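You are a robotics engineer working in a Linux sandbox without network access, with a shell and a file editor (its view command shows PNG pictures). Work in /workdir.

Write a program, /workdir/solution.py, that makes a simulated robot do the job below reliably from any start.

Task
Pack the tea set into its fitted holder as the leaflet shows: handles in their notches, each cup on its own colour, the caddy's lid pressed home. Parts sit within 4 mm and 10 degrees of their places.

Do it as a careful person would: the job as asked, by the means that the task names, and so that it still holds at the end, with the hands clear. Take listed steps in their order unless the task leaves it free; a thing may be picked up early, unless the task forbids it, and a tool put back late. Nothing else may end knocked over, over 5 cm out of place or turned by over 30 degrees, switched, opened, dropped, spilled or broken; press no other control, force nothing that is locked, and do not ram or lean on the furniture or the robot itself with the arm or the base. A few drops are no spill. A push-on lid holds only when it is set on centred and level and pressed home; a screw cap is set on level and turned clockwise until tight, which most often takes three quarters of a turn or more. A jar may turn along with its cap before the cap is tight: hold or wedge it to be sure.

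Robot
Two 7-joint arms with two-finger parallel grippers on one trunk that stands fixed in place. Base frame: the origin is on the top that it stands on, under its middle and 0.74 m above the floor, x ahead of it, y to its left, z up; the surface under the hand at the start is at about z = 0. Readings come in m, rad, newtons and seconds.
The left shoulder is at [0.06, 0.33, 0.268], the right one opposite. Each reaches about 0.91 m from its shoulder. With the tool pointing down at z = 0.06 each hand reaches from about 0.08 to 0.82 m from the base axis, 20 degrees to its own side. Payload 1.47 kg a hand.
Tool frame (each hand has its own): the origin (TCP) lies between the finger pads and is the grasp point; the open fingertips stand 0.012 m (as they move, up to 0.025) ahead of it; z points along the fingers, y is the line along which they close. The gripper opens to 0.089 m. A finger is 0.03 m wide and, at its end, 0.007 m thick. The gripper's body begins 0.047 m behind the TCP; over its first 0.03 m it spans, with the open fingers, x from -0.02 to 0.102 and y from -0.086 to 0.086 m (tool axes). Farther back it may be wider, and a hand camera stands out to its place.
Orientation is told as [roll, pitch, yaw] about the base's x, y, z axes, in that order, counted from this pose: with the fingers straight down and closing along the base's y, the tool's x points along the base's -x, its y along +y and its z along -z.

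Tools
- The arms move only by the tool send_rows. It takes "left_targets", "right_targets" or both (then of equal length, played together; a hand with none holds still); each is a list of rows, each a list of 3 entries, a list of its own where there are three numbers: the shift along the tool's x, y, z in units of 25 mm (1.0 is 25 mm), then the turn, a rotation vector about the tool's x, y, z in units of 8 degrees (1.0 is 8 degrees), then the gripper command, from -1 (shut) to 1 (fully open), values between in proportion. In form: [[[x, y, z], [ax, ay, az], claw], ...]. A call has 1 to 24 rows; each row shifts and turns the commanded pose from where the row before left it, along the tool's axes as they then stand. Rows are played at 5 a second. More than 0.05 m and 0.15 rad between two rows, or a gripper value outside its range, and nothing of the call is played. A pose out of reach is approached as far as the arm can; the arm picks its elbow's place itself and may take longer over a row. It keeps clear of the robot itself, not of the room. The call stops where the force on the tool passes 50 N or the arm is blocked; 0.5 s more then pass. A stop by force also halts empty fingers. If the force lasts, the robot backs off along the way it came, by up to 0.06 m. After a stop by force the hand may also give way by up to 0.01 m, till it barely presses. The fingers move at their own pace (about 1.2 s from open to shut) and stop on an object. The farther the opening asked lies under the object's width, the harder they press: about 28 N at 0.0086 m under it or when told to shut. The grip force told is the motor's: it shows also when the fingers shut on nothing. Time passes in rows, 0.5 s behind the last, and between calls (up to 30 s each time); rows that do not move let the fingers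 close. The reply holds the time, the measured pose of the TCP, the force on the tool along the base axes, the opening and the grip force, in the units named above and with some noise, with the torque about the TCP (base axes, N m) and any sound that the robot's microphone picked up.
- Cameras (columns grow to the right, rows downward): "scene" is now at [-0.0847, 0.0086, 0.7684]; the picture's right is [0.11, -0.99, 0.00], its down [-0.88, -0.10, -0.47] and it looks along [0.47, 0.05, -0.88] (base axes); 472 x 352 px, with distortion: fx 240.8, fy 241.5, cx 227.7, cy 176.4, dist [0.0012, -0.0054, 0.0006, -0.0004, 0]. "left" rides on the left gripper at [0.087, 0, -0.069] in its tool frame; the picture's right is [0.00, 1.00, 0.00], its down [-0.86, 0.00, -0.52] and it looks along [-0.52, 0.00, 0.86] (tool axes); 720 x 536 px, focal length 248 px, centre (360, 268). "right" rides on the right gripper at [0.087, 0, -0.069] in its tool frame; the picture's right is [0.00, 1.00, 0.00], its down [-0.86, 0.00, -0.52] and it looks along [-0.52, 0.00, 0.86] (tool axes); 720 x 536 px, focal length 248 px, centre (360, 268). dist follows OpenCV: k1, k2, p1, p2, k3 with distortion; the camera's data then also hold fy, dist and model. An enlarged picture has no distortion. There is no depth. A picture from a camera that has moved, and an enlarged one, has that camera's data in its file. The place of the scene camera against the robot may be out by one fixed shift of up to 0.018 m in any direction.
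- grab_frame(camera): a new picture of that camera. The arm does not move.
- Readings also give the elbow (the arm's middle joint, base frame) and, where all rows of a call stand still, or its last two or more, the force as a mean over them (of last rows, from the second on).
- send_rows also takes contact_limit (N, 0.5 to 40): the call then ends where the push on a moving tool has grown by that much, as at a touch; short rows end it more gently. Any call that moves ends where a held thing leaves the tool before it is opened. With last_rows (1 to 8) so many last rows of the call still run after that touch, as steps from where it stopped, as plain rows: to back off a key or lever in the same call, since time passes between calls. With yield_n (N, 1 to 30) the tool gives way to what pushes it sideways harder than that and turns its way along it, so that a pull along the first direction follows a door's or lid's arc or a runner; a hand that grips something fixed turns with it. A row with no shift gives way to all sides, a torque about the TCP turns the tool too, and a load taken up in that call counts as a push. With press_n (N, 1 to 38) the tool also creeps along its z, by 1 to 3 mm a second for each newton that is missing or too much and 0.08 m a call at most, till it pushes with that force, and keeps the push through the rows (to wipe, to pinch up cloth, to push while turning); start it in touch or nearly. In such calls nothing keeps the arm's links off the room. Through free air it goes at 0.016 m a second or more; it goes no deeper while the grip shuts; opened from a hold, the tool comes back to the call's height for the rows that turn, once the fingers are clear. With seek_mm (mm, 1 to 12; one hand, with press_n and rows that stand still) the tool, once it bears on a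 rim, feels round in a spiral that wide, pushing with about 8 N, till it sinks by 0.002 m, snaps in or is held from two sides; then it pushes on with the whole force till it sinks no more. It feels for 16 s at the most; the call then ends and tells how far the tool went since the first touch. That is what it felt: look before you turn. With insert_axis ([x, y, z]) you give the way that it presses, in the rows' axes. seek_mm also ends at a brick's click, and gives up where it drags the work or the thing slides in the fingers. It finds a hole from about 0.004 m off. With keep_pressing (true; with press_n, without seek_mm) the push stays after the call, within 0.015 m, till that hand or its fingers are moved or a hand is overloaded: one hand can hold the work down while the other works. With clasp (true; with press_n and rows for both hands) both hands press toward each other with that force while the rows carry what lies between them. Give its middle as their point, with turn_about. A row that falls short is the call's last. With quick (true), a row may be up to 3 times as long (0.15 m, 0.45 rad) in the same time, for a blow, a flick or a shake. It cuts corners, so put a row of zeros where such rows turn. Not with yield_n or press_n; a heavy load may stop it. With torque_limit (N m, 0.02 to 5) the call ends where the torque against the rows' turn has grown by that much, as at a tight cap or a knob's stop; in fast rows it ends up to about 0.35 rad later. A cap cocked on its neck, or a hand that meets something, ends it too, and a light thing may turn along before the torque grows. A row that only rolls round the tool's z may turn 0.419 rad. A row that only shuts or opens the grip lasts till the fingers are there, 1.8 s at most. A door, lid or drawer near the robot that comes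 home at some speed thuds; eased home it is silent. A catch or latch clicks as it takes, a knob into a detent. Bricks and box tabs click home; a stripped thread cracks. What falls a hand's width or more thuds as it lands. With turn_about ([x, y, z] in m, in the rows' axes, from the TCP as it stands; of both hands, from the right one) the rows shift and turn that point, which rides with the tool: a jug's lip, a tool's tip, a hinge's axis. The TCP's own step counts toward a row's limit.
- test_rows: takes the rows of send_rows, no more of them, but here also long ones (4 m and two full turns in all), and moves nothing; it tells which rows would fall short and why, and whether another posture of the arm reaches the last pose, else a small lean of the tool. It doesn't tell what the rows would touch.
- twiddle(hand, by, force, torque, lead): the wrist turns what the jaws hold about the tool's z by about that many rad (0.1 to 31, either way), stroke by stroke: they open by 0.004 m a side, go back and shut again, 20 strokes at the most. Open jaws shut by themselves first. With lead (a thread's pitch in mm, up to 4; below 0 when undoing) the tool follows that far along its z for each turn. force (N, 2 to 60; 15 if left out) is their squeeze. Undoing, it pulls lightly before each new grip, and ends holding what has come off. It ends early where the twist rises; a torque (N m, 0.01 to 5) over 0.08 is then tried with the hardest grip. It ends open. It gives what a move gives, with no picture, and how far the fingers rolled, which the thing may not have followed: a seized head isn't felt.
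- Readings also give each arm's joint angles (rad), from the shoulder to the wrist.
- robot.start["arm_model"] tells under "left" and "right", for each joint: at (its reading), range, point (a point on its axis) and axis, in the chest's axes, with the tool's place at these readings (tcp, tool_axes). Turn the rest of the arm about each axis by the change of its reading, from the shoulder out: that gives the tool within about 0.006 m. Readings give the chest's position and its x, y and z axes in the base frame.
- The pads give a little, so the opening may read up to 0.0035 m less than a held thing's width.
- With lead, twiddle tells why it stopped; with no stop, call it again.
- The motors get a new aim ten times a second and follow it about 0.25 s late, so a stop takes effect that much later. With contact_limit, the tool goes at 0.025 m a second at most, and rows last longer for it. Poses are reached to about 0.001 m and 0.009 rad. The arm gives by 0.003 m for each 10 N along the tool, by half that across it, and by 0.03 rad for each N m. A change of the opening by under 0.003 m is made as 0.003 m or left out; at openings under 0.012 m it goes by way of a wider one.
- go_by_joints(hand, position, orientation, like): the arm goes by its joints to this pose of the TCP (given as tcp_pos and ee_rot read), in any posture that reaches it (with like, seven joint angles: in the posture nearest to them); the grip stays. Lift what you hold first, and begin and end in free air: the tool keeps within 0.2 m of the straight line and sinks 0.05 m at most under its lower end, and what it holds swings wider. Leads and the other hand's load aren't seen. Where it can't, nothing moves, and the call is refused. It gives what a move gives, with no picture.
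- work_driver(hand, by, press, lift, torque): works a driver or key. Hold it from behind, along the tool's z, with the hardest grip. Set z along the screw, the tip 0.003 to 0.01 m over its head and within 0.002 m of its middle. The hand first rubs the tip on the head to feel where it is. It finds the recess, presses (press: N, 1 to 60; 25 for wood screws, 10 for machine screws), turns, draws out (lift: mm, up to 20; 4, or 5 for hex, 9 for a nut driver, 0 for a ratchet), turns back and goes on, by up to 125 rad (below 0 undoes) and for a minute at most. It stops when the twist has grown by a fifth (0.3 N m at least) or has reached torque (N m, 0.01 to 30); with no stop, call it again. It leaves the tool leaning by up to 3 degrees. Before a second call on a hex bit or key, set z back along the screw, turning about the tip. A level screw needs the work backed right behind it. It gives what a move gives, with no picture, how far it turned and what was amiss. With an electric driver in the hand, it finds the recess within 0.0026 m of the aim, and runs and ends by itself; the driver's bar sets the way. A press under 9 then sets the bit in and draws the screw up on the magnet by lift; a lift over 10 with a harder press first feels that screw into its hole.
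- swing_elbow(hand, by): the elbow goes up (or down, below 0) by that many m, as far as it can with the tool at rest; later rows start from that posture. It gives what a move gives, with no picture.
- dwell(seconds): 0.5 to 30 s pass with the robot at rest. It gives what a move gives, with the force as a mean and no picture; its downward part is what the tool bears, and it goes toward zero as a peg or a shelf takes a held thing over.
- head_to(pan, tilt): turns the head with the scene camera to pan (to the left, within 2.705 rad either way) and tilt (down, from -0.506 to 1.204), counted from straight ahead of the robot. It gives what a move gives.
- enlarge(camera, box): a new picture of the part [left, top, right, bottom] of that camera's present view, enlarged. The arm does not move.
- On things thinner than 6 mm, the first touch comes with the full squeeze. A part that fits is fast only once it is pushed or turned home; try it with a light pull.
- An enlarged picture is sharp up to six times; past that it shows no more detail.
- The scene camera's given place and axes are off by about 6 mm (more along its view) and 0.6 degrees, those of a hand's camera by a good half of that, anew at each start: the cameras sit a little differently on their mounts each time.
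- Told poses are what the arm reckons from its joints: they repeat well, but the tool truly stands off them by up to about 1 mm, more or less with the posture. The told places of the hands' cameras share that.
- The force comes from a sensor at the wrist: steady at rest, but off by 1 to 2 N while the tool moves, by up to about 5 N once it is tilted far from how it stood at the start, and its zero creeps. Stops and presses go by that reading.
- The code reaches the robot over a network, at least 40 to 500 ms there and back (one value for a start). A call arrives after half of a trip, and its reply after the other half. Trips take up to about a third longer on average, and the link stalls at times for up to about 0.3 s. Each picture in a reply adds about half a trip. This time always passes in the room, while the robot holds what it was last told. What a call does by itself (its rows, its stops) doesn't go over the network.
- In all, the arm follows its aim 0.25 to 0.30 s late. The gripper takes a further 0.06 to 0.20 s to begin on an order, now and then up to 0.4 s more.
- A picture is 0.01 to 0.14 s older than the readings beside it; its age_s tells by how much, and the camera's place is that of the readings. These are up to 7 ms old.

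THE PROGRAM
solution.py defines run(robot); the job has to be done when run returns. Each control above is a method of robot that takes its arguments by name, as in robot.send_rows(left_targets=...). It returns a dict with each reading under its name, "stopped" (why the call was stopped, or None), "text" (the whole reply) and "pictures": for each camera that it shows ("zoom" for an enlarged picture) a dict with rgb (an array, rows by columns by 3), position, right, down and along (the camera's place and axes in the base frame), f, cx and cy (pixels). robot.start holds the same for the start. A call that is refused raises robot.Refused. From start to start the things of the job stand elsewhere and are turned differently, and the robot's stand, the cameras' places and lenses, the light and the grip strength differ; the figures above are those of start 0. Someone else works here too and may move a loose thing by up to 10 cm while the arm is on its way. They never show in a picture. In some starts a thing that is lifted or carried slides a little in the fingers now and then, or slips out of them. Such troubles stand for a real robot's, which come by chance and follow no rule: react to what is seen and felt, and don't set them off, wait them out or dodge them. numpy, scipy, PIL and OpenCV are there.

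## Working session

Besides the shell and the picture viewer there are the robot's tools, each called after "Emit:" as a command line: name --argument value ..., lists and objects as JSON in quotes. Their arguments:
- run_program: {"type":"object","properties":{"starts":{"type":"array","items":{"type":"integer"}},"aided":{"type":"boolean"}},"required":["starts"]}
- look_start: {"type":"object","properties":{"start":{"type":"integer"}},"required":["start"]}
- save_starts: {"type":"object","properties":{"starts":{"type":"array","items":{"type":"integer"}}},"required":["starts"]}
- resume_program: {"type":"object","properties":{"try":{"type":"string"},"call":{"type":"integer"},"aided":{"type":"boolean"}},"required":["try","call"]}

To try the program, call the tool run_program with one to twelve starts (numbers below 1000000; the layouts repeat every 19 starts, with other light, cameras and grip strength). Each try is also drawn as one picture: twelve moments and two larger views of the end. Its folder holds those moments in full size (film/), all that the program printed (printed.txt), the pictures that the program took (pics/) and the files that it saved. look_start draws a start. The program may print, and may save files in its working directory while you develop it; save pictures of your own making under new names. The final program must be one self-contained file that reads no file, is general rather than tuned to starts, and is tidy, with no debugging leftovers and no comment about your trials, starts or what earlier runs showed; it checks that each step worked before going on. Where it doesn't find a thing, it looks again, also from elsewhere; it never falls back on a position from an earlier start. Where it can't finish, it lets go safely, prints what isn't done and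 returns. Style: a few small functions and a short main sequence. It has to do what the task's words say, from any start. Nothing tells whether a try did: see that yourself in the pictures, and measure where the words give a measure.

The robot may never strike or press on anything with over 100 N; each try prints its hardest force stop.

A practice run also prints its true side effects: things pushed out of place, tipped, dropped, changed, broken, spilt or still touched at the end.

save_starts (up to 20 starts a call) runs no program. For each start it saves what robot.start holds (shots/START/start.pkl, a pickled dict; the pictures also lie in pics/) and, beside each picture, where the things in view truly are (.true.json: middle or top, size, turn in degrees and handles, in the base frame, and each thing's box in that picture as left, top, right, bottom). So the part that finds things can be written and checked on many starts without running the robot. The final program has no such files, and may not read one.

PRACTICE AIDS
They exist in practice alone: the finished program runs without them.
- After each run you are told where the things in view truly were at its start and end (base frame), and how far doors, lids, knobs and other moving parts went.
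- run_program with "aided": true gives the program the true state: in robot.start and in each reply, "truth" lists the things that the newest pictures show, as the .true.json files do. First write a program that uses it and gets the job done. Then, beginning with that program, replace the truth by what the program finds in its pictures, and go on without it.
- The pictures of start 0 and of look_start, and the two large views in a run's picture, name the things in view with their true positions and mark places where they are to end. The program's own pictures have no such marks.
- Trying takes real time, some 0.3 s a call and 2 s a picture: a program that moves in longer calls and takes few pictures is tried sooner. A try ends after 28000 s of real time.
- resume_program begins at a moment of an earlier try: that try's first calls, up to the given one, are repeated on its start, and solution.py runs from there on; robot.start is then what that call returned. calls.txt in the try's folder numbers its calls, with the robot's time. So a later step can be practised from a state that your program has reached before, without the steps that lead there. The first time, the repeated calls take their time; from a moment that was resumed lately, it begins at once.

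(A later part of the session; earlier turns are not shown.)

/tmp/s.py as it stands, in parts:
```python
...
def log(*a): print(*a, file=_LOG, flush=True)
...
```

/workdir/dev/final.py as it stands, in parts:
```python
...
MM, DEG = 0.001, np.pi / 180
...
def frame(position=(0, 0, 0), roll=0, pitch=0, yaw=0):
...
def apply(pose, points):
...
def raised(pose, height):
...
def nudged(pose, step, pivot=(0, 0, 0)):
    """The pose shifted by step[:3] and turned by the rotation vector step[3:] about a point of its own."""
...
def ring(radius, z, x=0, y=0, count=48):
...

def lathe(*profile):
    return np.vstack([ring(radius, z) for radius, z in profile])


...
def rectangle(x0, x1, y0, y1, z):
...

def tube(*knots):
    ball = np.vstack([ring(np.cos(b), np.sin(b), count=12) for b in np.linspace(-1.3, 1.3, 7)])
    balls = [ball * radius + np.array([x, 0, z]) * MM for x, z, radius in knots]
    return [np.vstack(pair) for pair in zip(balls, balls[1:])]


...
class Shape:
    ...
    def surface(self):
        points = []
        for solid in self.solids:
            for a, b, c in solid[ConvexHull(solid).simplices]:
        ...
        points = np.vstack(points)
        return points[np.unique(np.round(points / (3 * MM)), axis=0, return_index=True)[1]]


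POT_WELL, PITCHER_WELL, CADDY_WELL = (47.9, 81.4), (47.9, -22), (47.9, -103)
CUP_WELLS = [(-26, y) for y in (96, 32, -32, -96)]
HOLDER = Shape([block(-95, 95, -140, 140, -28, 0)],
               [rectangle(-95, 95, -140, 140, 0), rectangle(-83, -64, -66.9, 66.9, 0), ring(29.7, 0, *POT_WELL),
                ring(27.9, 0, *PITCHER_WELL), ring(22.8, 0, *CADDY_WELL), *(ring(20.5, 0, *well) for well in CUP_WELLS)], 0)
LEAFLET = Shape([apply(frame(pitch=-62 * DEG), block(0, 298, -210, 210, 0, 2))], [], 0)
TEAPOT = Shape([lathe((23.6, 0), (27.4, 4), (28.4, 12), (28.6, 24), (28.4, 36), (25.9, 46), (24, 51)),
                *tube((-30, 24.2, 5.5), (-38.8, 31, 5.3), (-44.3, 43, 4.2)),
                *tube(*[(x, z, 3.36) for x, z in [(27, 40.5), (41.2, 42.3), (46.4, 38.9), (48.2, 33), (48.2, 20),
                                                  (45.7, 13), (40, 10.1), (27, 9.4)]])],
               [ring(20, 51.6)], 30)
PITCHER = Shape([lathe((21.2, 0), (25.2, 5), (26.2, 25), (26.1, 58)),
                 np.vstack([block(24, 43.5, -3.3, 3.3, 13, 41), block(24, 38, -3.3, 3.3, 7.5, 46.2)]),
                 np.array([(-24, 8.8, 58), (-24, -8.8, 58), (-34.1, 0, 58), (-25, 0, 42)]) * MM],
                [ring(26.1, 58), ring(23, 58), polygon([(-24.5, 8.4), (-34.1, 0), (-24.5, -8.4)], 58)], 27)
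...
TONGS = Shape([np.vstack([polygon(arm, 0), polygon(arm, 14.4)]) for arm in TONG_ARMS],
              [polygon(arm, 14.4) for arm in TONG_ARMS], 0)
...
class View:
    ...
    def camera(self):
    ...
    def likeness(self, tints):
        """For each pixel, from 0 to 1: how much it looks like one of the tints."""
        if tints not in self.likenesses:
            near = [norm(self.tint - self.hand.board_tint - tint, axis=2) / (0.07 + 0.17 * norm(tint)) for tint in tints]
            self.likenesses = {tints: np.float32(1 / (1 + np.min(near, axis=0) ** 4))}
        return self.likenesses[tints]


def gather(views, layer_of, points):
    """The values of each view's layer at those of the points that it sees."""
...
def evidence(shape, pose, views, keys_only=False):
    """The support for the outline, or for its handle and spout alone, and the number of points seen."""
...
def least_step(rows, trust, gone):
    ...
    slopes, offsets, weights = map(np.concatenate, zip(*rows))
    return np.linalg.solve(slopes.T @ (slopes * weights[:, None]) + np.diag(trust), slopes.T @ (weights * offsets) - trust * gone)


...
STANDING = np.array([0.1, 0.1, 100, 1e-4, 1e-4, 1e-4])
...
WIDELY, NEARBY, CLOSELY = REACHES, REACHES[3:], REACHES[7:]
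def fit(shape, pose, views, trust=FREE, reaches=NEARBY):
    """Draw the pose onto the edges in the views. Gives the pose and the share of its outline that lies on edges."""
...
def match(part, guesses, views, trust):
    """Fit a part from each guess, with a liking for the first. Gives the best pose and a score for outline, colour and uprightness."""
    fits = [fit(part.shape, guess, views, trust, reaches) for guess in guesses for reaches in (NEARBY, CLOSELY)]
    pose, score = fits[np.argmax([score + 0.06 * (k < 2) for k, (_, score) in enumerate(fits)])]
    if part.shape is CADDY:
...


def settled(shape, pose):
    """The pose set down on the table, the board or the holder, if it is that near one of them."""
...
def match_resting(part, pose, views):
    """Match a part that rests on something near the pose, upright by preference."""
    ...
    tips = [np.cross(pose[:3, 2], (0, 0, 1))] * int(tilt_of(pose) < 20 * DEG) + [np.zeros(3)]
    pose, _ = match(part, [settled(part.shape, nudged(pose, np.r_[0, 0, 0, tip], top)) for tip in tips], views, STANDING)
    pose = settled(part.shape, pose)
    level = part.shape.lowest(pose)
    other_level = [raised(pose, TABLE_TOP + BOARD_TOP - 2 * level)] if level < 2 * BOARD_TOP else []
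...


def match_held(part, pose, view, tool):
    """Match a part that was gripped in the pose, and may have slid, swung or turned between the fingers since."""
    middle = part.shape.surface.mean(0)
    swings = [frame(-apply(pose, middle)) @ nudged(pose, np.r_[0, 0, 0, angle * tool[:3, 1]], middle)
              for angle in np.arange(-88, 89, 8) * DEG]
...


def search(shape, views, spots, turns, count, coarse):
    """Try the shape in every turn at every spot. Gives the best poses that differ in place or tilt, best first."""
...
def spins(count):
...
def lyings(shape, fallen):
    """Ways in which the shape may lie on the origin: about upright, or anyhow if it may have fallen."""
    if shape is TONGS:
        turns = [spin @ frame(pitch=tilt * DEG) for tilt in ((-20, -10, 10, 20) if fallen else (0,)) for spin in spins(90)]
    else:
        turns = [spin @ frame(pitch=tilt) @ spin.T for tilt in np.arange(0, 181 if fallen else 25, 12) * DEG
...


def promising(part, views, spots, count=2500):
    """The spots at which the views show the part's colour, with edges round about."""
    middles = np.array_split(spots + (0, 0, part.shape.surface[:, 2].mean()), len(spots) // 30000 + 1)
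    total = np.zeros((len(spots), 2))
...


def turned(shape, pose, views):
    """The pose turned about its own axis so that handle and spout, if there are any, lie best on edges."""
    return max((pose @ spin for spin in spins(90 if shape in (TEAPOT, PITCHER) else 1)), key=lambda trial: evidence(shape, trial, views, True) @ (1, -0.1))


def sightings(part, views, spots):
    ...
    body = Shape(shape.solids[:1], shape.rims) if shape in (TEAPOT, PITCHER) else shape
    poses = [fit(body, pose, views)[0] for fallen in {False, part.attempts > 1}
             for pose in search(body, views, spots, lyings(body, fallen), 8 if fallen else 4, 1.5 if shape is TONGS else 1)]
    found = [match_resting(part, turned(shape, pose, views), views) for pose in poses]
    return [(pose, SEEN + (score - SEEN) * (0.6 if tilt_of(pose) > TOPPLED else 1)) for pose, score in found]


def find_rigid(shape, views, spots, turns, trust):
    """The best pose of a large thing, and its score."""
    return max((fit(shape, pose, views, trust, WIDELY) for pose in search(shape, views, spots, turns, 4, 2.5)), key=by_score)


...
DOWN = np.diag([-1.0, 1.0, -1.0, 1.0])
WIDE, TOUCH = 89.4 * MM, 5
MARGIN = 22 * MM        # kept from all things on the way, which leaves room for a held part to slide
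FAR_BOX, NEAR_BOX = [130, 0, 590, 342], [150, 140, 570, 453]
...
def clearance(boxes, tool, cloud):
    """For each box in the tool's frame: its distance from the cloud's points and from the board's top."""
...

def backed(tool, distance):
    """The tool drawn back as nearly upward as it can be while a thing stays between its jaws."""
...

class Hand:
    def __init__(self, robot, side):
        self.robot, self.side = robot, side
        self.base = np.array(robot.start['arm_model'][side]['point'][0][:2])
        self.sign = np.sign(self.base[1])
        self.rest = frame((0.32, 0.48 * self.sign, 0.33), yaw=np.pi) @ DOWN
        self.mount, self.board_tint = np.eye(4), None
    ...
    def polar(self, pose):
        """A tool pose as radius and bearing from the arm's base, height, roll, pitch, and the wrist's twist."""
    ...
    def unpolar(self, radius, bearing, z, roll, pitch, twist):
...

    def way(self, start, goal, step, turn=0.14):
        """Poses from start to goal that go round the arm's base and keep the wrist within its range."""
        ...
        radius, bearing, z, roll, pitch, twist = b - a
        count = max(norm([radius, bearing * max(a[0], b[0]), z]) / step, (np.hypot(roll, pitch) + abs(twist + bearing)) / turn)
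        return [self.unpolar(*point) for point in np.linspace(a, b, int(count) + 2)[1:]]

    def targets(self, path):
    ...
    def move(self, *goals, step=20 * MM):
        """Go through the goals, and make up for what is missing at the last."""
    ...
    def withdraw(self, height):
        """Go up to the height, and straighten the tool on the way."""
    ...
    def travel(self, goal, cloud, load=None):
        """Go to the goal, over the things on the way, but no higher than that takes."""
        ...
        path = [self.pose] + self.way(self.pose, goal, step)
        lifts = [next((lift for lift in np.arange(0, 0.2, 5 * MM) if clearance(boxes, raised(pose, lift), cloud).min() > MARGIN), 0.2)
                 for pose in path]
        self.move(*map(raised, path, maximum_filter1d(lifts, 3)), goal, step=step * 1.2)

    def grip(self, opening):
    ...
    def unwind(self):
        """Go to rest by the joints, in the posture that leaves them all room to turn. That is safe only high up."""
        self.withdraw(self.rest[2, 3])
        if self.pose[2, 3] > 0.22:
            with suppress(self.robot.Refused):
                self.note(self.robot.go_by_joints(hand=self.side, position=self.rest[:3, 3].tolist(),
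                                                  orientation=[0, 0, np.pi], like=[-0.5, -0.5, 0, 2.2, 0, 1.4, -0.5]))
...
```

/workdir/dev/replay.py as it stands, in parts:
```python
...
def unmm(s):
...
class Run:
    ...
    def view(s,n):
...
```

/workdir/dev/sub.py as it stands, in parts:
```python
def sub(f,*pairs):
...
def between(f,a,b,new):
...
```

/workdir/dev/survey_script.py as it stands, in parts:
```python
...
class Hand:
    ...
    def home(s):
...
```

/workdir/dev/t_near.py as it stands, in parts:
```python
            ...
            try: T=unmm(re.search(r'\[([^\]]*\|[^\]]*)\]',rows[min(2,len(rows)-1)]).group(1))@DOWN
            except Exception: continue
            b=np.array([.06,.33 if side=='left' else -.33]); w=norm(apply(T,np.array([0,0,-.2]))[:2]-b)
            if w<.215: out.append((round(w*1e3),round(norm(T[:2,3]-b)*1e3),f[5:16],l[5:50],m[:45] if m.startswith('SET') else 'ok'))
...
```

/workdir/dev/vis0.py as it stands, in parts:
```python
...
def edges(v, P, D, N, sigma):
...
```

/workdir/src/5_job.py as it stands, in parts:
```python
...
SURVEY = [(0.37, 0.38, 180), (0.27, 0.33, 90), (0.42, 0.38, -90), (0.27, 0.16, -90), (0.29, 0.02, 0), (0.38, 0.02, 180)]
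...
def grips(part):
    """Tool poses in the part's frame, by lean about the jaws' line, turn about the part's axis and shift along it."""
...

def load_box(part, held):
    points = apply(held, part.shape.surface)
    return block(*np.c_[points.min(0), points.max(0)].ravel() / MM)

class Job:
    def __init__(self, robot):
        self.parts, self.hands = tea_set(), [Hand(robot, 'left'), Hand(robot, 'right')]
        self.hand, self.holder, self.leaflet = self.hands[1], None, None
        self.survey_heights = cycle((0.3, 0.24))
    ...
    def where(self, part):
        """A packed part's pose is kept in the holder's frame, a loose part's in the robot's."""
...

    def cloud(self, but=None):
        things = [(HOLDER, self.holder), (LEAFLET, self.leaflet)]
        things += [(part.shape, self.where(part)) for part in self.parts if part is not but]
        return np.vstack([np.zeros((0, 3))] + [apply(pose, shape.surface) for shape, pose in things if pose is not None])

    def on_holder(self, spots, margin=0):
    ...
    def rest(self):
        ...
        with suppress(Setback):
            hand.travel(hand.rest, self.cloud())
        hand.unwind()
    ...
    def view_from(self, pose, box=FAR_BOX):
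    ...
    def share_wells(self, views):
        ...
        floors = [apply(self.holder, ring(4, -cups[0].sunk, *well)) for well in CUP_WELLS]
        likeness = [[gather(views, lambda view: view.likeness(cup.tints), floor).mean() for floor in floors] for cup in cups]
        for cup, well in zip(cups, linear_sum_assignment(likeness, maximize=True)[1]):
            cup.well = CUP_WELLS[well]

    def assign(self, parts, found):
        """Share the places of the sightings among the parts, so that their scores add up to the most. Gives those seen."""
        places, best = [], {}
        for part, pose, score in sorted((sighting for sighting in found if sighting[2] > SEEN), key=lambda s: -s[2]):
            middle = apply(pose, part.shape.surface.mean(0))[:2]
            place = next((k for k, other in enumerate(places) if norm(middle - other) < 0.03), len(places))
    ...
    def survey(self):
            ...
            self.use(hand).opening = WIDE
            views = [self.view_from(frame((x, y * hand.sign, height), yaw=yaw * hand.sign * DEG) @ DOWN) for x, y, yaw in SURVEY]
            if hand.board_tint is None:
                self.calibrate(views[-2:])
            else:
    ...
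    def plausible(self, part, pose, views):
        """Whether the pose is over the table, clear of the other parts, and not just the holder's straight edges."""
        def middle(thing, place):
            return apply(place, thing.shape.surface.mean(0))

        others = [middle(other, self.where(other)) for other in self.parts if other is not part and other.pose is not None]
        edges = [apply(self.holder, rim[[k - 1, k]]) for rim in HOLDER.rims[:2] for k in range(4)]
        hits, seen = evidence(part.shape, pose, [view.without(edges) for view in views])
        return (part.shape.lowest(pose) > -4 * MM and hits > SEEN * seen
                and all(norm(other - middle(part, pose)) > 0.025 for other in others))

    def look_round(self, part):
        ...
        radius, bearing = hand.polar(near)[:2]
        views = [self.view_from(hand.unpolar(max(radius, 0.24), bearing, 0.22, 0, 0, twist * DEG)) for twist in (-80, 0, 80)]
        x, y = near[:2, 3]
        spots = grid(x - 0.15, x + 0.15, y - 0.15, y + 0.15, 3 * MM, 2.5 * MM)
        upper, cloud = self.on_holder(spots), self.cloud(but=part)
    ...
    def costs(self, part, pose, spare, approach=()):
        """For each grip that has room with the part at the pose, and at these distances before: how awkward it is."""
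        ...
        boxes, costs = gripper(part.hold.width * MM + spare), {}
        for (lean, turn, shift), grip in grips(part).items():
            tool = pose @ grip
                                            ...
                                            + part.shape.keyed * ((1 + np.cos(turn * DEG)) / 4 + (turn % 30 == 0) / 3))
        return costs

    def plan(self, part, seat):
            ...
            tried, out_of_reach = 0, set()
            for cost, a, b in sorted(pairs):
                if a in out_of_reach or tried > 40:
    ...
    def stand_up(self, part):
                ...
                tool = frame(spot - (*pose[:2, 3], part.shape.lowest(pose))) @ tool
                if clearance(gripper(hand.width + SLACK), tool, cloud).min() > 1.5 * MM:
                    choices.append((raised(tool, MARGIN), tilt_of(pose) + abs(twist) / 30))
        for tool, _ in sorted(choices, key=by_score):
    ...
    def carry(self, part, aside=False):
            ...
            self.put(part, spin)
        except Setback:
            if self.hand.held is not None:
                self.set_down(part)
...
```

```bash
cd /workdir && cp dev/final.py /tmp/before_tidy.py && cat > /tmp/e4.py <<'EOF'
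import sys; sys.path.insert(0,'dev')
from sub import *
G,S,V,H,J=['src/'+f for f in ('1_geometry.py','2_shapes.py','3_vision.py','4_hand.py','5_job.py')]
sub(S,
('''               [rectangle(-95, 95, -140, 140, 0), rectangle(-83, -64, -66.9, 66.9, 0), ring(29.7, 0, *POT_WELL),
                ring(27.9, 0, *PITCHER_WELL), ring(22.8, 0, *CADDY_WELL), *(ring(20.5, 0, *well) for well in CUP_WELLS)], 0)
''','''               [rectangle(-95, 95, -140, 140, 0), rectangle(-83, -64, -66.9, 66.9, 0),
                ring(29.7, 0, *POT_WELL), ring(27.9, 0, *PITCHER_WELL), ring(22.8, 0, *CADDY_WELL),
                *(ring(20.5, 0, *well) for well in CUP_WELLS)], 0)
'''),
('''        return points[np.unique(np.round(points / (3 * MM)), axis=0, return_index=True)[1]]
''','''        return points[np.unique(np.round(points / (3 * MM)), axis=0, return_index=True)[1]]

    @cached_property
    def middle(self):
        return self.surface.mean(0)
'''),
('''def tube(*knots):
''','''def tube(*knots):
    """Solids along a bent line through the knots, each given as x, z and radius."""
'''),
('''def lathe(*profile):
''','''def lathe(*profile):
    """A round solid whose profile is given as radius and z."""
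'''))
sub(V,
('''            near = [norm(self.tint - self.hand.board_tint - tint, axis=2) / (0.07 + 0.17 * norm(tint)) for tint in tints]
''','''            seen = self.tint - self.hand.board_tint
            near = [norm(seen - tint, axis=2) / (0.07 + 0.17 * norm(tint)) for tint in tints]
'''),
('''    return np.linalg.solve(slopes.T @ (slopes * weights[:, None]) + np.diag(trust), slopes.T @ (weights * offsets) - trust * gone)
''','''    weighted = slopes.T * weights
    return np.linalg.solve(weighted @ slopes + np.diag(trust), weighted @ offsets - trust * gone)
'''),
('''    """Fit a part from each guess, with a liking for the first. Gives the best pose and a score for outline, colour and uprightness."""
''','''    """Fit a part from each guess, favouring the first. Gives the best pose, scored by outline, colour and tilt."""
'''),
('''    pose, _ = match(part, [settled(part.shape, nudged(pose, np.r_[0, 0, 0, tip], top)) for tip in tips], views, STANDING)
    pose = settled(part.shape, pose)
''','''    guesses = [settled(part.shape, nudged(pose, np.r_[0, 0, 0, tip], top)) for tip in tips]
    pose = settled(part.shape, match(part, guesses, views, STANDING)[0])
'''),
("    middle = part.shape.surface.mean(0)\n","    middle = part.shape.middle\n"),
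('''        turns = [spin @ frame(pitch=tilt * DEG) for tilt in ((-20, -10, 10, 20) if fallen else (0,)) for spin in spins(90)]
''','''        tilts = (-20, -10, 10, 20) if fallen else (0,)
        turns = [spin @ frame(pitch=tilt * DEG) for tilt in tilts for spin in spins(90)]
'''),
("spots + (0, 0, part.shape.surface[:, 2].mean())","spots + (0, 0, part.shape.middle[2])"),
('''    return max((pose @ spin for spin in spins(90 if shape in (TEAPOT, PITCHER) else 1)), key=lambda trial: evidence(shape, trial, views, True) @ (1, -0.1))
''','''    if shape not in (TEAPOT, PITCHER):
        return pose
    return max((pose @ spin for spin in spins(90)), key=lambda turn: evidence(shape, turn, views, True) @ (1, -0.1))
'''),
('''    poses = [fit(body, pose, views)[0] for fallen in {False, part.attempts > 1}
             for pose in search(body, views, spots, lyings(body, fallen), 8 if fallen else 4, 1.5 if shape is TONGS else 1)]
    found = [match_resting(part, turned(shape, pose, views), views) for pose in poses]
''','''    coarse = 1.5 if shape is TONGS else 1
    poses = search(body, views, spots, lyings(body, fallen=False), 4, coarse)
    if part.attempts > 1:
        poses += search(body, views, spots, lyings(body, fallen=True), 8, coarse)
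    found = [match_resting(part, turned(shape, fit(body, pose, views)[0], views), views) for pose in poses]
'''),
('''    return max((fit(shape, pose, views, trust, WIDELY) for pose in search(shape, views, spots, turns, 4, 2.5)), key=by_score)
''','''    guesses = search(shape, views, spots, turns, 4, 2.5)
    return max((fit(shape, pose, views, trust, WIDELY) for pose in guesses), key=by_score)
'''))
sub(H,
("WIDE, TOUCH = 89.4 * MM, 5\n","WIDE = 89.4 * MM        # the jaws' full opening\nTOUCH = 5               # newtons\nROOM = 1.5 * MM         # that the fingers need at the least\n"),
('''def backed(tool, distance):''','''def lift_over(boxes, tool, cloud):
    """By how much the tool has to be raised for the boxes to keep the margin."""
    lifts = np.arange(0, 0.2, 5 * MM)
    return next((lift for lift in lifts if clearance(boxes, raised(tool, lift), cloud).min() > MARGIN), 0.2)


def backed(tool, distance):'''),
('''class Hand:
''','''class Hand:
    """One arm with its jaws and its camera."""

'''),
("        self.rest = frame((0.32","        self.home = frame((0.32"),
('''    def way(self, start, goal''','''    def strain(self, tool):
        """How near the tool pose is to the wrist's limits; infinite beyond them."""
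        twist, wrist_radius = abs(self.polar(tool)[5]), self.polar(tool @ frame((0, 0, -0.2)))[0]
        if tool[2, 2] > -0.45 or twist > 160 * DEG or wrist_radius < 0.14:
            return np.inf
        return (twist / (150 * DEG)) ** 4 + max(0, 0.21 - wrist_radius) / 0.015 + abs(tool[2, 1])

    def way(self, start, goal'''),
('''        count = max(norm([radius, bearing * max(a[0], b[0]), z]) / step, (np.hypot(roll, pitch) + abs(twist + bearing)) / turn)
        return [self.unpolar(*point) for point in np.linspace(a, b, int(count) + 2)[1:]]
''','''        length, angle = norm([radius, bearing * max(a[0], b[0]), z]), np.hypot(roll, pitch) + abs(twist + bearing)
        return [self.unpolar(*point) for point in np.linspace(a, b, int(max(length / step, angle / turn)) + 2)[1:]]
'''),
('''        lifts = [next((lift for lift in np.arange(0, 0.2, 5 * MM) if clearance(boxes, raised(pose, lift), cloud).min() > MARGIN), 0.2)
                 for pose in path]
        self.move(*map(raised, path, maximum_filter1d(lifts, 3)), goal, step=step * 1.2)
''','''        lifts = maximum_filter1d([lift_over(boxes, pose, cloud) for pose in path], 3)
        self.move(*map(raised, path, lifts), goal, step=step * 1.2)
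'''),
('''        """Go to rest by the joints, in the posture that leaves them all room to turn. That is safe only high up."""
        self.withdraw(self.rest[2, 3])''','''        """Go home by the joints, in the posture that leaves them all room to turn. That is safe only high up."""
        self.withdraw(self.home[2, 3])'''),
("position=self.rest[:3, 3]","position=self.home[:3, 3]"))
sub(J,
("hand.travel(hand.rest, self.cloud())","hand.travel(hand.home, self.cloud())"),
('''def load_box(part, held):
''','''def oddness(part, lean, turn, shift):
    """How far a grip is from the plainest. Teapot and pitcher have twelve flats, which hold better than their edges."""
    return (abs(lean) + abs(shift)) / 30 + part.shape.keyed * ((1 + np.cos(turn * DEG)) / 4 + (turn % 30 == 0) / 3)


def load_box(part, held):
    """The box round a held part, in the tool's frame."""
'''),
('''class Job:
''','''class Job:
    """What is known of the things on the table, and the steps that pack them."""

'''),
('''    def cloud(self, but=None):
''','''    def cloud(self, but=None):
        """Points on all the things whose places are known."""
'''),
('''        return np.vstack([np.zeros((0, 3))] + [apply(pose, shape.surface) for shape, pose in things if pose is not None])
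''','''        points = [apply(pose, shape.surface) for shape, pose in things if pose is not None]
        return np.vstack([np.zeros((0, 3)), *points])
'''),
('''        likeness = [[gather(views, lambda view: view.likeness(cup.tints), floor).mean() for floor in floors] for cup in cups]
''','''        likeness = [[gather(views, lambda view: view.likeness(cup.tints), floor).mean() for floor in floors]
                    for cup in cups]
'''),
('''        """Share the places of the sightings among the parts, so that their scores add up to the most. Gives those seen."""
''','''        """Share the sightings' places among the parts so that the scores add up to the most. Gives the parts seen."""
'''),
("middle = apply(pose, part.shape.surface.mean(0))[:2]","middle = apply(pose, part.shape.middle)[:2]"),
('''            views = [self.view_from(frame((x, y * hand.sign, height), yaw=yaw * hand.sign * DEG) @ DOWN) for x, y, yaw in SURVEY]
''','''            views = [self.view_from(frame((x, y * hand.sign, height), yaw=yaw * hand.sign * DEG) @ DOWN)
                     for x, y, yaw in SURVEY]
'''),
('''        def middle(thing, place):
            return apply(place, thing.shape.surface.mean(0))

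        others = [middle(other, self.where(other)) for other in self.parts if other is not part and other.pose is not None]
''','''        taken = [apply(self.where(other), other.shape.middle) for other in self.parts
                 if other is not part and other.pose is not None]
'''),
("all(norm(other - middle(part, pose)) > 0.025 for other in others))","all(norm(place - apply(pose, part.shape.middle)) > 0.025 for place in taken))"),
('''        views = [self.view_from(hand.unpolar(max(radius, 0.24), bearing, 0.22, 0, 0, twist * DEG)) for twist in (-80, 0, 80)]
''','''        views = [self.view_from(hand.unpolar(max(radius, 0.24), bearing, 0.22, 0, 0, twist * DEG))
                 for twist in (-80, 0, 80)]
'''),
("            for cost, a, b in sorted(pairs):","            for _, a, b in sorted(pairs):"),
("tool, cloud).min() > 1.5 * MM:\n                    choices","tool, cloud).min() > ROOM:\n                    choices"),
('''        except Setback:
            if self.hand.held is not None:''','''        except Exception:
            if self.hand.held is not None:'''))
between(J,"        for (lean, turn, shift), grip in grips(part).items():","        return costs\n",'''        for key, grip in grips(part).items():
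            tool = pose @ grip
            strain = self.hand.strain(tool)
            if strain < np.inf and all(clearance(boxes, backed(tool, by), cloud).min() > ROOM for by in (0, *approach)):
                tightness = np.maximum(6 * MM / clearance(boxes, tool, cloud) - 0.4, 0).sum()
                costs[key] = strain + tightness + oddness(part, *key)
''')
EOF
python /tmp/e4.py && ./build.sh && awk 'length>120 {print FILENAME":"FNR": "length": "$0}' dev/final.py; cat > /tmp/cmp.py <<'EOF'
import sys,importlib.util,pickle,glob,types,re; sys.path.insert(0,'dev')
import numpy as np
def load(n,f):
    s=importlib.util.spec_from_file_location(n,f); m=importlib.util.module_from_spec(s); sys.modules[n]=m; s.loader.exec_module(m); return m
A,B=load('A','/tmp/before_tidy.py'),load('B','dev/final.py')
from replay import unmm
st=pickle.load(open(sorted(glob.glob('shots/*/start.pkl'))[0],'rb'))
out=[]
for M in (A,B):
    job=M.Job(types.SimpleNamespace(start=st)); P={p.name:p for p in job.parts}
    for l in open('runs/023_start64/log.txt').read().split('\n')[:90]:
        m=re.match(r'(found|holder|leaflet) ?(.*?) ?(\[.*?\])',l)
        if not m: continue
        T=unmm(m[3])
        if m[1]=='holder': job.holder=T
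        elif m[1]=='leaflet': job.leaflet=T
        else: P[m[2]].pose=T
    r={}
    for p in job.parts:
        job.hand=job.hands[int(p.pose[1,3]<0)]
        r[p.name]=job.costs(p,p.pose,.013,(.015,.03))
    r['way']={i:float(T.sum()) for i,T in enumerate(job.hand.way(job.hand.pose,M.frame((.3,-.3,.1),yaw=2)@M.DOWN,.02))}
    out.append(r)
for n in out[0]: print(n,len(out[0][n]),out[0][n].keys()==out[1][n].keys(),max(abs(out[0][n][k]-out[1][n][k]) for k in out[0][n]))
EOF
python /tmp/cmp.py; timeout 400 python dev/t_round.py 025_start72 | cut -c1-100
```

```text
1149 dev/final.py
teapot 74 True 8.881784197001252e-16
pitcher 96 True 8.881784197001252e-16
infuser 139 True 4.440892098500626e-16
sieve 40 True 8.881784197001252e-16
teapot lid 80 True 1.7763568394002505e-15
caddy 103 True 8.881784197001252e-16
caddy lid 85 True 8.881784197001252e-16
white cup 143 True 8.881784197001252e-16
green cup 125 True 8.881784197001252e-16
blue cup 72 True 8.881784197001252e-16
yellow cup 92 True 4.440892098500626e-16
tongs 57 True 3.552713678800501e-15
way 31 True 0.0
72 infuser True 0.36 [392.0 198.3 42.9 | -2.0 3.7 -120.4] tilt 176 err [-1. -1.  1.] 6s (213, [(-120
72 white cup True 0.82 [387.0 -143.2 34.3 | -0.1 0.8 0.0] tilt 1 err [-1. -0.  0.] 5s 
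72 blue cup True 0.76 [320.3 -139.1 34.2 | 0.8 0.6 0.0] tilt 1 err [-1. -0.  0.] 4s 
72 yellow cup True 0.47 [301.7 -239.2 22.9 | 74.1 -61.9 -52.6] tilt 83 err [-1. -0.  0.] 5s (45, [(-
```

Emit:
run_program --starts '[72,80,81,82,83]' --aided true

```text
start 72: the program ran to its end; ended at 730 s after 325 calls; force stops 0; side effects: none; picture: runs/026_start72/film.png
truly, at the start (base frame, m): clay teapot middle [0.469, 0.162, 0.032], turned 102.0 degrees; deep infuser middle [0.375, 0.212, 0.024], turned 70.0 degrees; clay teapot lid middle [0.512, 0.345, 0.018], turned 104.0 degrees; white pitcher middle [0.331, 0.333, 0.035], turned -85.0 degrees; shallow sieve middle [0.203, 0.259, 0.015], turned 36.0 degrees; small white cup middle [0.341, -0.345, 0.024], turned 147.0 degrees; small green cup middle [0.222, -0.25, 0.024], turned -161.0 degrees; small blue cup middle [0.233, -0.37, 0.024], turned 134.0 degrees; small yellow cup middle [0.321, -0.217, 0.024], turned 31.0 degrees; red tea caddy middle [0.471, -0.191, 0.034], turned -131.0 degrees; bamboo tongs middle [0.48, -0.022, 0.014], turned 76.0 degrees; gold caddy lid middle [0.455, -0.377, 0.014], turned -96.0 degrees; tea set leaflet middle [0.62, 0.015, 0.133], turned -90.0 degrees; fitted tea holder middle [0.32, -0.02, 0.02], turned -90.0 degrees; tea board middle [0.35, -0.02, 0.003], turned -90.0 degrees
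truly, at the end (base frame, m): clay teapot middle [0.368, 0.061, 0.046], turned -90.0 degrees; deep infuser middle [0.369, 0.062, 0.058], turned -5.0 degrees; clay teapot lid middle [0.369, 0.061, 0.082], turned 60.0 degrees; white pitcher middle [0.368, -0.046, 0.049], turned -90.0 degrees; shallow sieve middle [0.368, -0.042, 0.073], turned 20.0 degrees; small white cup middle [0.294, 0.077, 0.038], turned 161.0 degrees; small green cup middle [0.295, 0.012, 0.038], turned -71.0 degrees; small blue cup middle [0.295, -0.051, 0.038], turned -114.0 degrees; small yellow cup middle [0.295, -0.117, 0.038], turned -59.0 degrees; red tea caddy middle [0.369, -0.122, 0.048], turned -116.0 degrees; bamboo tongs middle [0.247, -0.02, 0.036], turned -90.0 degrees; gold caddy lid middle [0.369, -0.122, 0.072], turned -7.0 degrees
truly, parts that move: television wall switch turns from -8 (shut) to 8 (open) degrees: 8 at the start, 8 to 8 on the way, 8 at the end
The tea set is packed.

start 80: the program ran to its end; ended at 642 s after 304 calls; force stops 0; side effects: none; picture: runs/026_start80/film.png
truly, at the start (base frame, m): clay teapot middle [0.425, 0.101, 0.032], turned 110.0 degrees; deep infuser middle [0.454, 0.204, 0.024], turned -96.0 degrees; clay teapot lid middle [0.351, 0.257, 0.02], turned -166.0 degrees; white pitcher middle [0.248, 0.107, 0.035], turned -80.0 degrees; shallow sieve middle [0.269, 0.237, 0.015], turned 4.0 degrees; small white cup middle [0.494, -0.439, 0.024], turned -59.0 degrees; small green cup middle [0.338, -0.391, 0.024], turned 177.0 degrees; small yellow cup middle [0.35, -0.33, 0.024], turned -90.0 degrees; red tea caddy middle [0.469, -0.245, 0.034], turned 175.0 degrees; bamboo tongs middle [0.465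, -0.12, 0.014], turned -90.0 degrees; gold caddy lid middle [0.328, -0.5, 0.014], turned -75.0 degrees; tea set leaflet middle [0.631, -0.137, 0.133], turned -90.0 degrees; fitted tea holder middle [0.32, -0.12, 0.02], turned -90.0 degrees; tea board middle [0.35, -0.12, 0.003], turned -90.0 degrees
truly, at the end (base frame, m): clay teapot middle [0.369, -0.039, 0.046], turned -90.0 degrees; deep infuser middle [0.368, -0.038, 0.058], turned -168.0 degrees; clay teapot lid middle [0.368, -0.038, 0.082], turned 164.0 degrees; white pitcher middle [0.369, -0.147, 0.049], turned -90.0 degrees; shallow sieve middle [0.369, -0.141, 0.073], turned -59.0 degrees; small white cup middle [0.295, -0.024, 0.038], turned -44.0 degrees; small green cup middle [0.295, -0.088, 0.038], turned -18.0 degrees; small blue cup middle [0.294, -0.152, 0.038], turned -116.0 degrees; small yellow cup middle [0.296, -0.215, 0.038], turned -150.0 degrees; red tea caddy middle [0.369, -0.221, 0.048], turned -123.0 degrees; bamboo tongs middle [0.247, -0.119, 0.036], turned -90.0 degrees; gold caddy lid middle [0.369, -0.221, 0.072], turned 15.0 degrees
The tea set is packed.

start 81: the program ran to its end; ended at 631 s after 326 calls; force stops 0; side effects: none; picture: runs/026_start81/film.png
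truly, at the start (base frame, m): clay teapot middle [0.425, 0.201, 0.032], turned 110.0 degrees; deep infuser middle [0.408, 0.361, 0.024], turned 162.0 degrees; clay teapot lid middle [0.516, 0.231, 0.017], turned 76.0 degrees; white pitcher middle [0.181, 0.38, 0.033], turned 101.0 degrees; shallow sieve middle [0.175, 0.235, 0.009], turned 34.0 degrees; small white cup middle [0.363, -0.293, 0.024], turned -14.0 degrees; small green cup middle [0.385, -0.413, 0.024], turned -103.0 degrees; small blue cup middle [0.225, -0.297, 0.024], turned -32.0 degrees; small yellow cup middle [0.369, -0.201, 0.024], turned -70.0 degrees; red tea caddy middle [0.445, -0.23, 0.034], turned -90.0 degrees; bamboo tongs middle [0.463, -0.038, 0.014], turned -82.0 degrees; gold caddy lid middle [0.508, -0.375, 0.013], turned -151.0 degrees; fitted tea holder middle [0.32, -0.02, 0.02], turned -90.0 degrees; tea board middle [0.35, -0.02, 0.003], turned -90.0 degrees; tea set leaflet middle [0.623, -0.09, 0.133], turned -90.0 degrees
truly, at the end (base frame, m): clay teapot middle [0.369, 0.061, 0.046], turned -90.0 degrees; deep infuser middle [0.368, 0.062, 0.058], turned 73.0 degrees; clay teapot lid middle [0.369, 0.062, 0.082], turned 32.0 degrees; white pitcher middle [0.369, -0.047, 0.049], turned -90.0 degrees; shallow sieve middle [0.37, -0.042, 0.073], turned 17.0 degrees; small white cup middle [0.295, 0.077, 0.038], turned -14.0 degrees; small green cup middle [0.295, 0.012, 0.038], turned -14.0 degrees; small blue cup middle [0.295, -0.052, 0.038], turned 59.0 degrees; small yellow cup middle [0.296, -0.116, 0.038], turned 170.0 degrees; red tea caddy middle [0.368, -0.123, 0.048], turned -59.0 degrees; bamboo tongs middle [0.248, -0.019, 0.036], turned -90.0 degrees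; gold caddy lid middle [0.368, -0.123, 0.072], turned -104.0 degrees
The tea set is packed.

start 82: the program ran to its end; ended at 619 s after 311 calls; force stops 0; side effects: none; picture: runs/026_start82/film.png
truly, at the start (base frame, m): clay teapot middle [0.425, 0.201, 0.032], turned 110.0 degrees; deep infuser middle [0.405, 0.389, 0.021], turned 120.0 degrees; clay teapot lid middle [0.181, 0.197, 0.017], turned -168.0 degrees; white pitcher middle [0.313, 0.282, 0.035], turned -145.0 degrees; shallow sieve middle [0.183, 0.293, 0.012], turned 151.0 degrees; small white cup middle [0.331, -0.407, 0.024], turned 24.0 degrees; small green cup middle [0.378, -0.302, 0.024], turned -167.0 degrees; small blue cup middle [0.218, -0.291, 0.024], turned -137.0 degrees; small yellow cup middle [0.374, -0.197, 0.024], turned -162.0 degrees; red tea caddy middle [0.459, -0.239, 0.034], turned -77.0 degrees; bamboo tongs middle [0.478, 0.001, 0.014], turned -90.0 degrees; gold caddy lid middle [0.517, -0.325, 0.012], turned -24.0 degrees; fitted tea holder middle [0.32, -0.02, 0.02], turned -90.0 degrees; tea board middle [0.35, -0.02, 0.003], turned -90.0 degrees; tea set leaflet middle [0.625, -0.02, 0.133], turned -90.0 degrees
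truly, at the end (base frame, m): clay teapot middle [0.368, 0.061, 0.046], turned -90.0 degrees; deep infuser middle [0.369, 0.062, 0.058], turned -26.0 degrees; clay teapot lid middle [0.369, 0.061, 0.082], turned -167.0 degrees; white pitcher middle [0.369, -0.047, 0.049], turned -90.0 degrees; shallow sieve middle [0.368, -0.041, 0.073], turned 107.0 degrees; small white cup middle [0.295, 0.076, 0.038], turned 39.0 degrees; small green cup middle [0.295, 0.012, 0.038], turned -77.0 degrees; small blue cup middle [0.295, -0.051, 0.038], turned -2.0 degrees; small yellow cup middle [0.295, -0.116, 0.038], turned 64.0 degrees; red tea caddy middle [0.37, -0.122, 0.048], turned -18.0 degrees; bamboo tongs middle [0.248, -0.02, 0.036], turned -90.0 degrees; gold caddy lid middle [0.37, -0.122, 0.072], turned 37.0 degrees
The tea set is packed.

start 83: the program ran to its end; ended at 660 s after 307 calls; force stops 0; side effects: none; picture: runs/026_start83/film.png
truly, at the start (base frame, m): clay teapot middle [0.476, 0.299, 0.032], turned 95.0 degrees; deep infuser middle [0.358, 0.467, 0.024], turned 134.0 degrees; clay teapot lid middle [0.201, 0.27, 0.02], turned -12.0 degrees; white pitcher middle [0.463, 0.463, 0.035], turned -87.0 degrees; small white cup middle [0.348, -0.195, 0.024], turned 104.0 degrees; small green cup middle [0.179, -0.102, 0.021], turned 89.0 degrees; small blue cup middle [0.181, -0.207, 0.021], turned -77.0 degrees; small yellow cup middle [0.491, -0.035, 0.024], turned -73.0 degrees; red tea caddy middle [0.484, 0.175, 0.034], turned 98.0 degrees; bamboo tongs middle [0.315, -0.133, 0.014], turned -8.0 degrees; gold caddy lid middle [0.425, -0.256, 0.014], turned -172.0 degrees; tea set leaflet middle [0.625, 0.08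, 0.133], turned -90.0 degrees; fitted tea holder middle [0.32, 0.08, 0.02], turned -90.0 degrees; tea board middle [0.35, 0.08, 0.003], turned -90.0 degrees
truly, at the end (base frame, m): clay teapot middle [0.368, 0.161, 0.046], turned -90.0 degrees; deep infuser middle [0.368, 0.162, 0.058], turned 88.0 degrees; clay teapot lid middle [0.369, 0.162, 0.082], turned 47.0 degrees; white pitcher middle [0.369, 0.054, 0.049], turned -89.0 degrees; shallow sieve middle [0.368, 0.058, 0.073], turned -122.0 degrees; small white cup middle [0.294, 0.177, 0.038], turned 104.0 degrees; small green cup middle [0.294, 0.113, 0.038], turned 179.0 degrees; small blue cup middle [0.294, 0.049, 0.038], turned -3.0 degrees; small yellow cup middle [0.295, -0.015, 0.038], turned 17.0 degrees; red tea caddy middle [0.37, -0.023, 0.048], turned 36.0 degrees; bamboo tongs middle [0.248, 0.08, 0.036], turned -90.0 degrees; gold caddy lid middle [0.37, -0.023, 0.072], turned -173.0 degrees
truly, parts that move: television wall switch turns from -8 (shut) to 8 (open) degrees: 8 at the start, 8 to 8 on the way, 8 at the end
caddy: it is not where it was
The tea set is packed.
```

View /workdir/runs/026_start83/film.png

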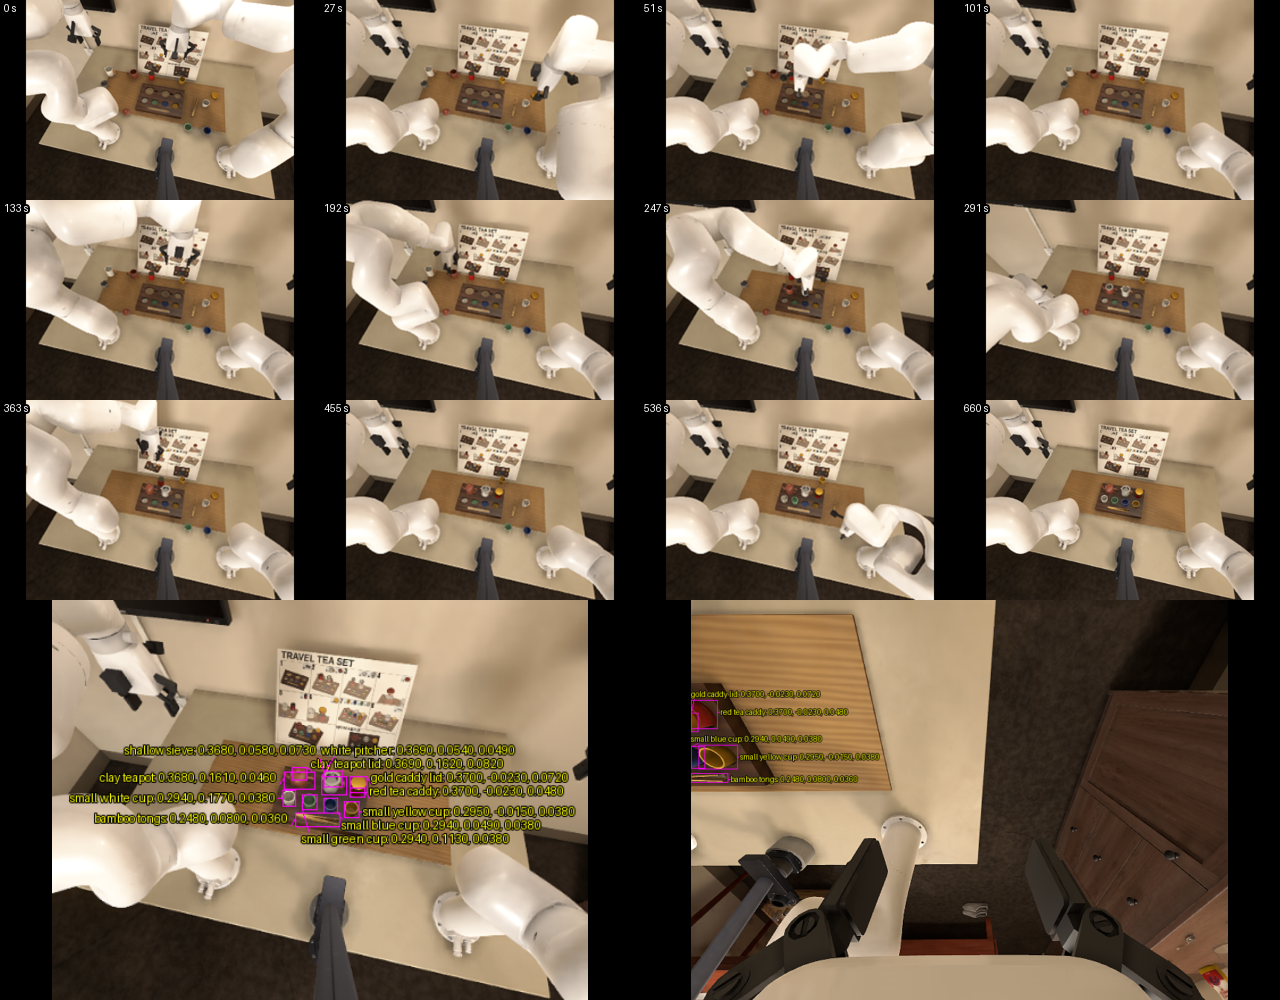

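```bash
cd /workdir && for d in runs/026_*; do echo $d; grep -h "^leaflet\|SETBACK\|^cpu" $d/log.txt | cut -c1-120; grep -h "^found" $d/log.txt | awk '{printf "%s ", $NF}'; echo; grep -h "^check" $d/log.txt | awk '{printf "%s ", $NF}'; echo;  grep -h "^close" $d/log.txt | awk '{printf "%s ", $NF}'; echo; grep -c -i "heard" $d/log.txt; grep -o -i "heard.*" $d/log.txt | sort | uniq -c; done
```

```text
runs/026_start72
leaflet [527.4 13.1 0.0 | 0.0 -0.0 0.2] 0.5163430184406131
cpu 111.474659139 peak MB 391
0.49 0.70 0.69 0.61 0.43 0.76 0.66 0.78 0.69 0.72 0.67 0.62 
0.64 0.74 0.69 0.68 0.56 0.75 0.77 0.79 0.77 0.77 0.81 0.81 0.76 0.58 0.70 0.81 0.82 0.82 0.83 0.76 
0.50 0.59 0.71 0.48 0.48 0.74 0.71 0.76 0.45 0.75 0.67 0.77 
1
      1 heard: snap
runs/026_start80
leaflet [539.2 -133.7 -0.0 | 0.0 0.0 0.3] 0.5579175725221798
cpu 111.714068287 peak MB 391
0.46 0.69 0.70 0.72 0.51 0.76 0.76 0.79 0.74 0.68 0.73 0.74 
0.66 0.74 0.73 0.71 0.61 0.77 0.75 0.78 0.77 0.77 0.82 0.81 0.75 0.59 0.68 0.82 0.83 0.84 0.81 0.76 
0.52 0.68 0.68 0.68 0.54 0.73 0.69 0.79 0.61 0.71 0.74 0.73 
1
      1 heard: snap
runs/026_start81
leaflet [531.4 -90.1 0.0 | 0.0 0.0 0.0] 0.64028333245313
cpu 116.216410068 peak MB 391
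0.48 0.62 0.61 0.58 0.50 0.76 0.67 0.82 0.71 0.74 0.78 0.64 
0.65 0.54 0.71 0.70 0.58 0.74 0.79 0.81 0.79 0.77 0.81 0.81 0.74 0.55 0.70 0.80 0.82 0.82 0.82 0.76 
0.49 0.51 0.74 0.49 0.48 0.72 0.72 0.77 0.48 0.69 0.73 0.73 
1
      1 heard: snap
runs/026_start82
leaflet [533.0 -19.2 -0.0 | -0.0 -0.0 0.0] 0.5713368649884458
cpu 110.946189891 peak MB 391
0.49 0.72 0.56 0.57 0.48 0.75 0.69 0.79 0.75 0.73 0.81 0.70 
0.65 0.71 0.70 0.61 0.52 0.74 0.72 0.80 0.80 0.77 0.82 0.77 0.72 0.53 0.69 0.79 0.80 0.80 0.82 0.73 
0.52 0.68 0.69 0.53 0.55 0.74 0.71 0.74 0.52 0.68 0.73 0.70 
1
      1 heard: snap
runs/026_start83
leaflet [534.0 79.5 -0.0 | 0.0 0.0 0.1] 0.534430846739351
SETBACK caddy it is not where it was
cpu 117.650522486 peak MB 383
0.54 0.70 0.61 0.68 0.47 0.71 0.72 0.82 0.63 0.68 0.67 0.68 0.77 
0.67 0.73 0.72 0.69 0.52 0.78 0.73 0.81 0.80 0.79 0.82 0.79 0.75 0.58 0.67 0.82 0.84 0.84 0.83 0.76 
0.48 0.65 0.56 0.63 0.50 0.02 0.75 0.72 0.79 0.61 0.72 0.77 0.71 
1
      1 heard: snap
```

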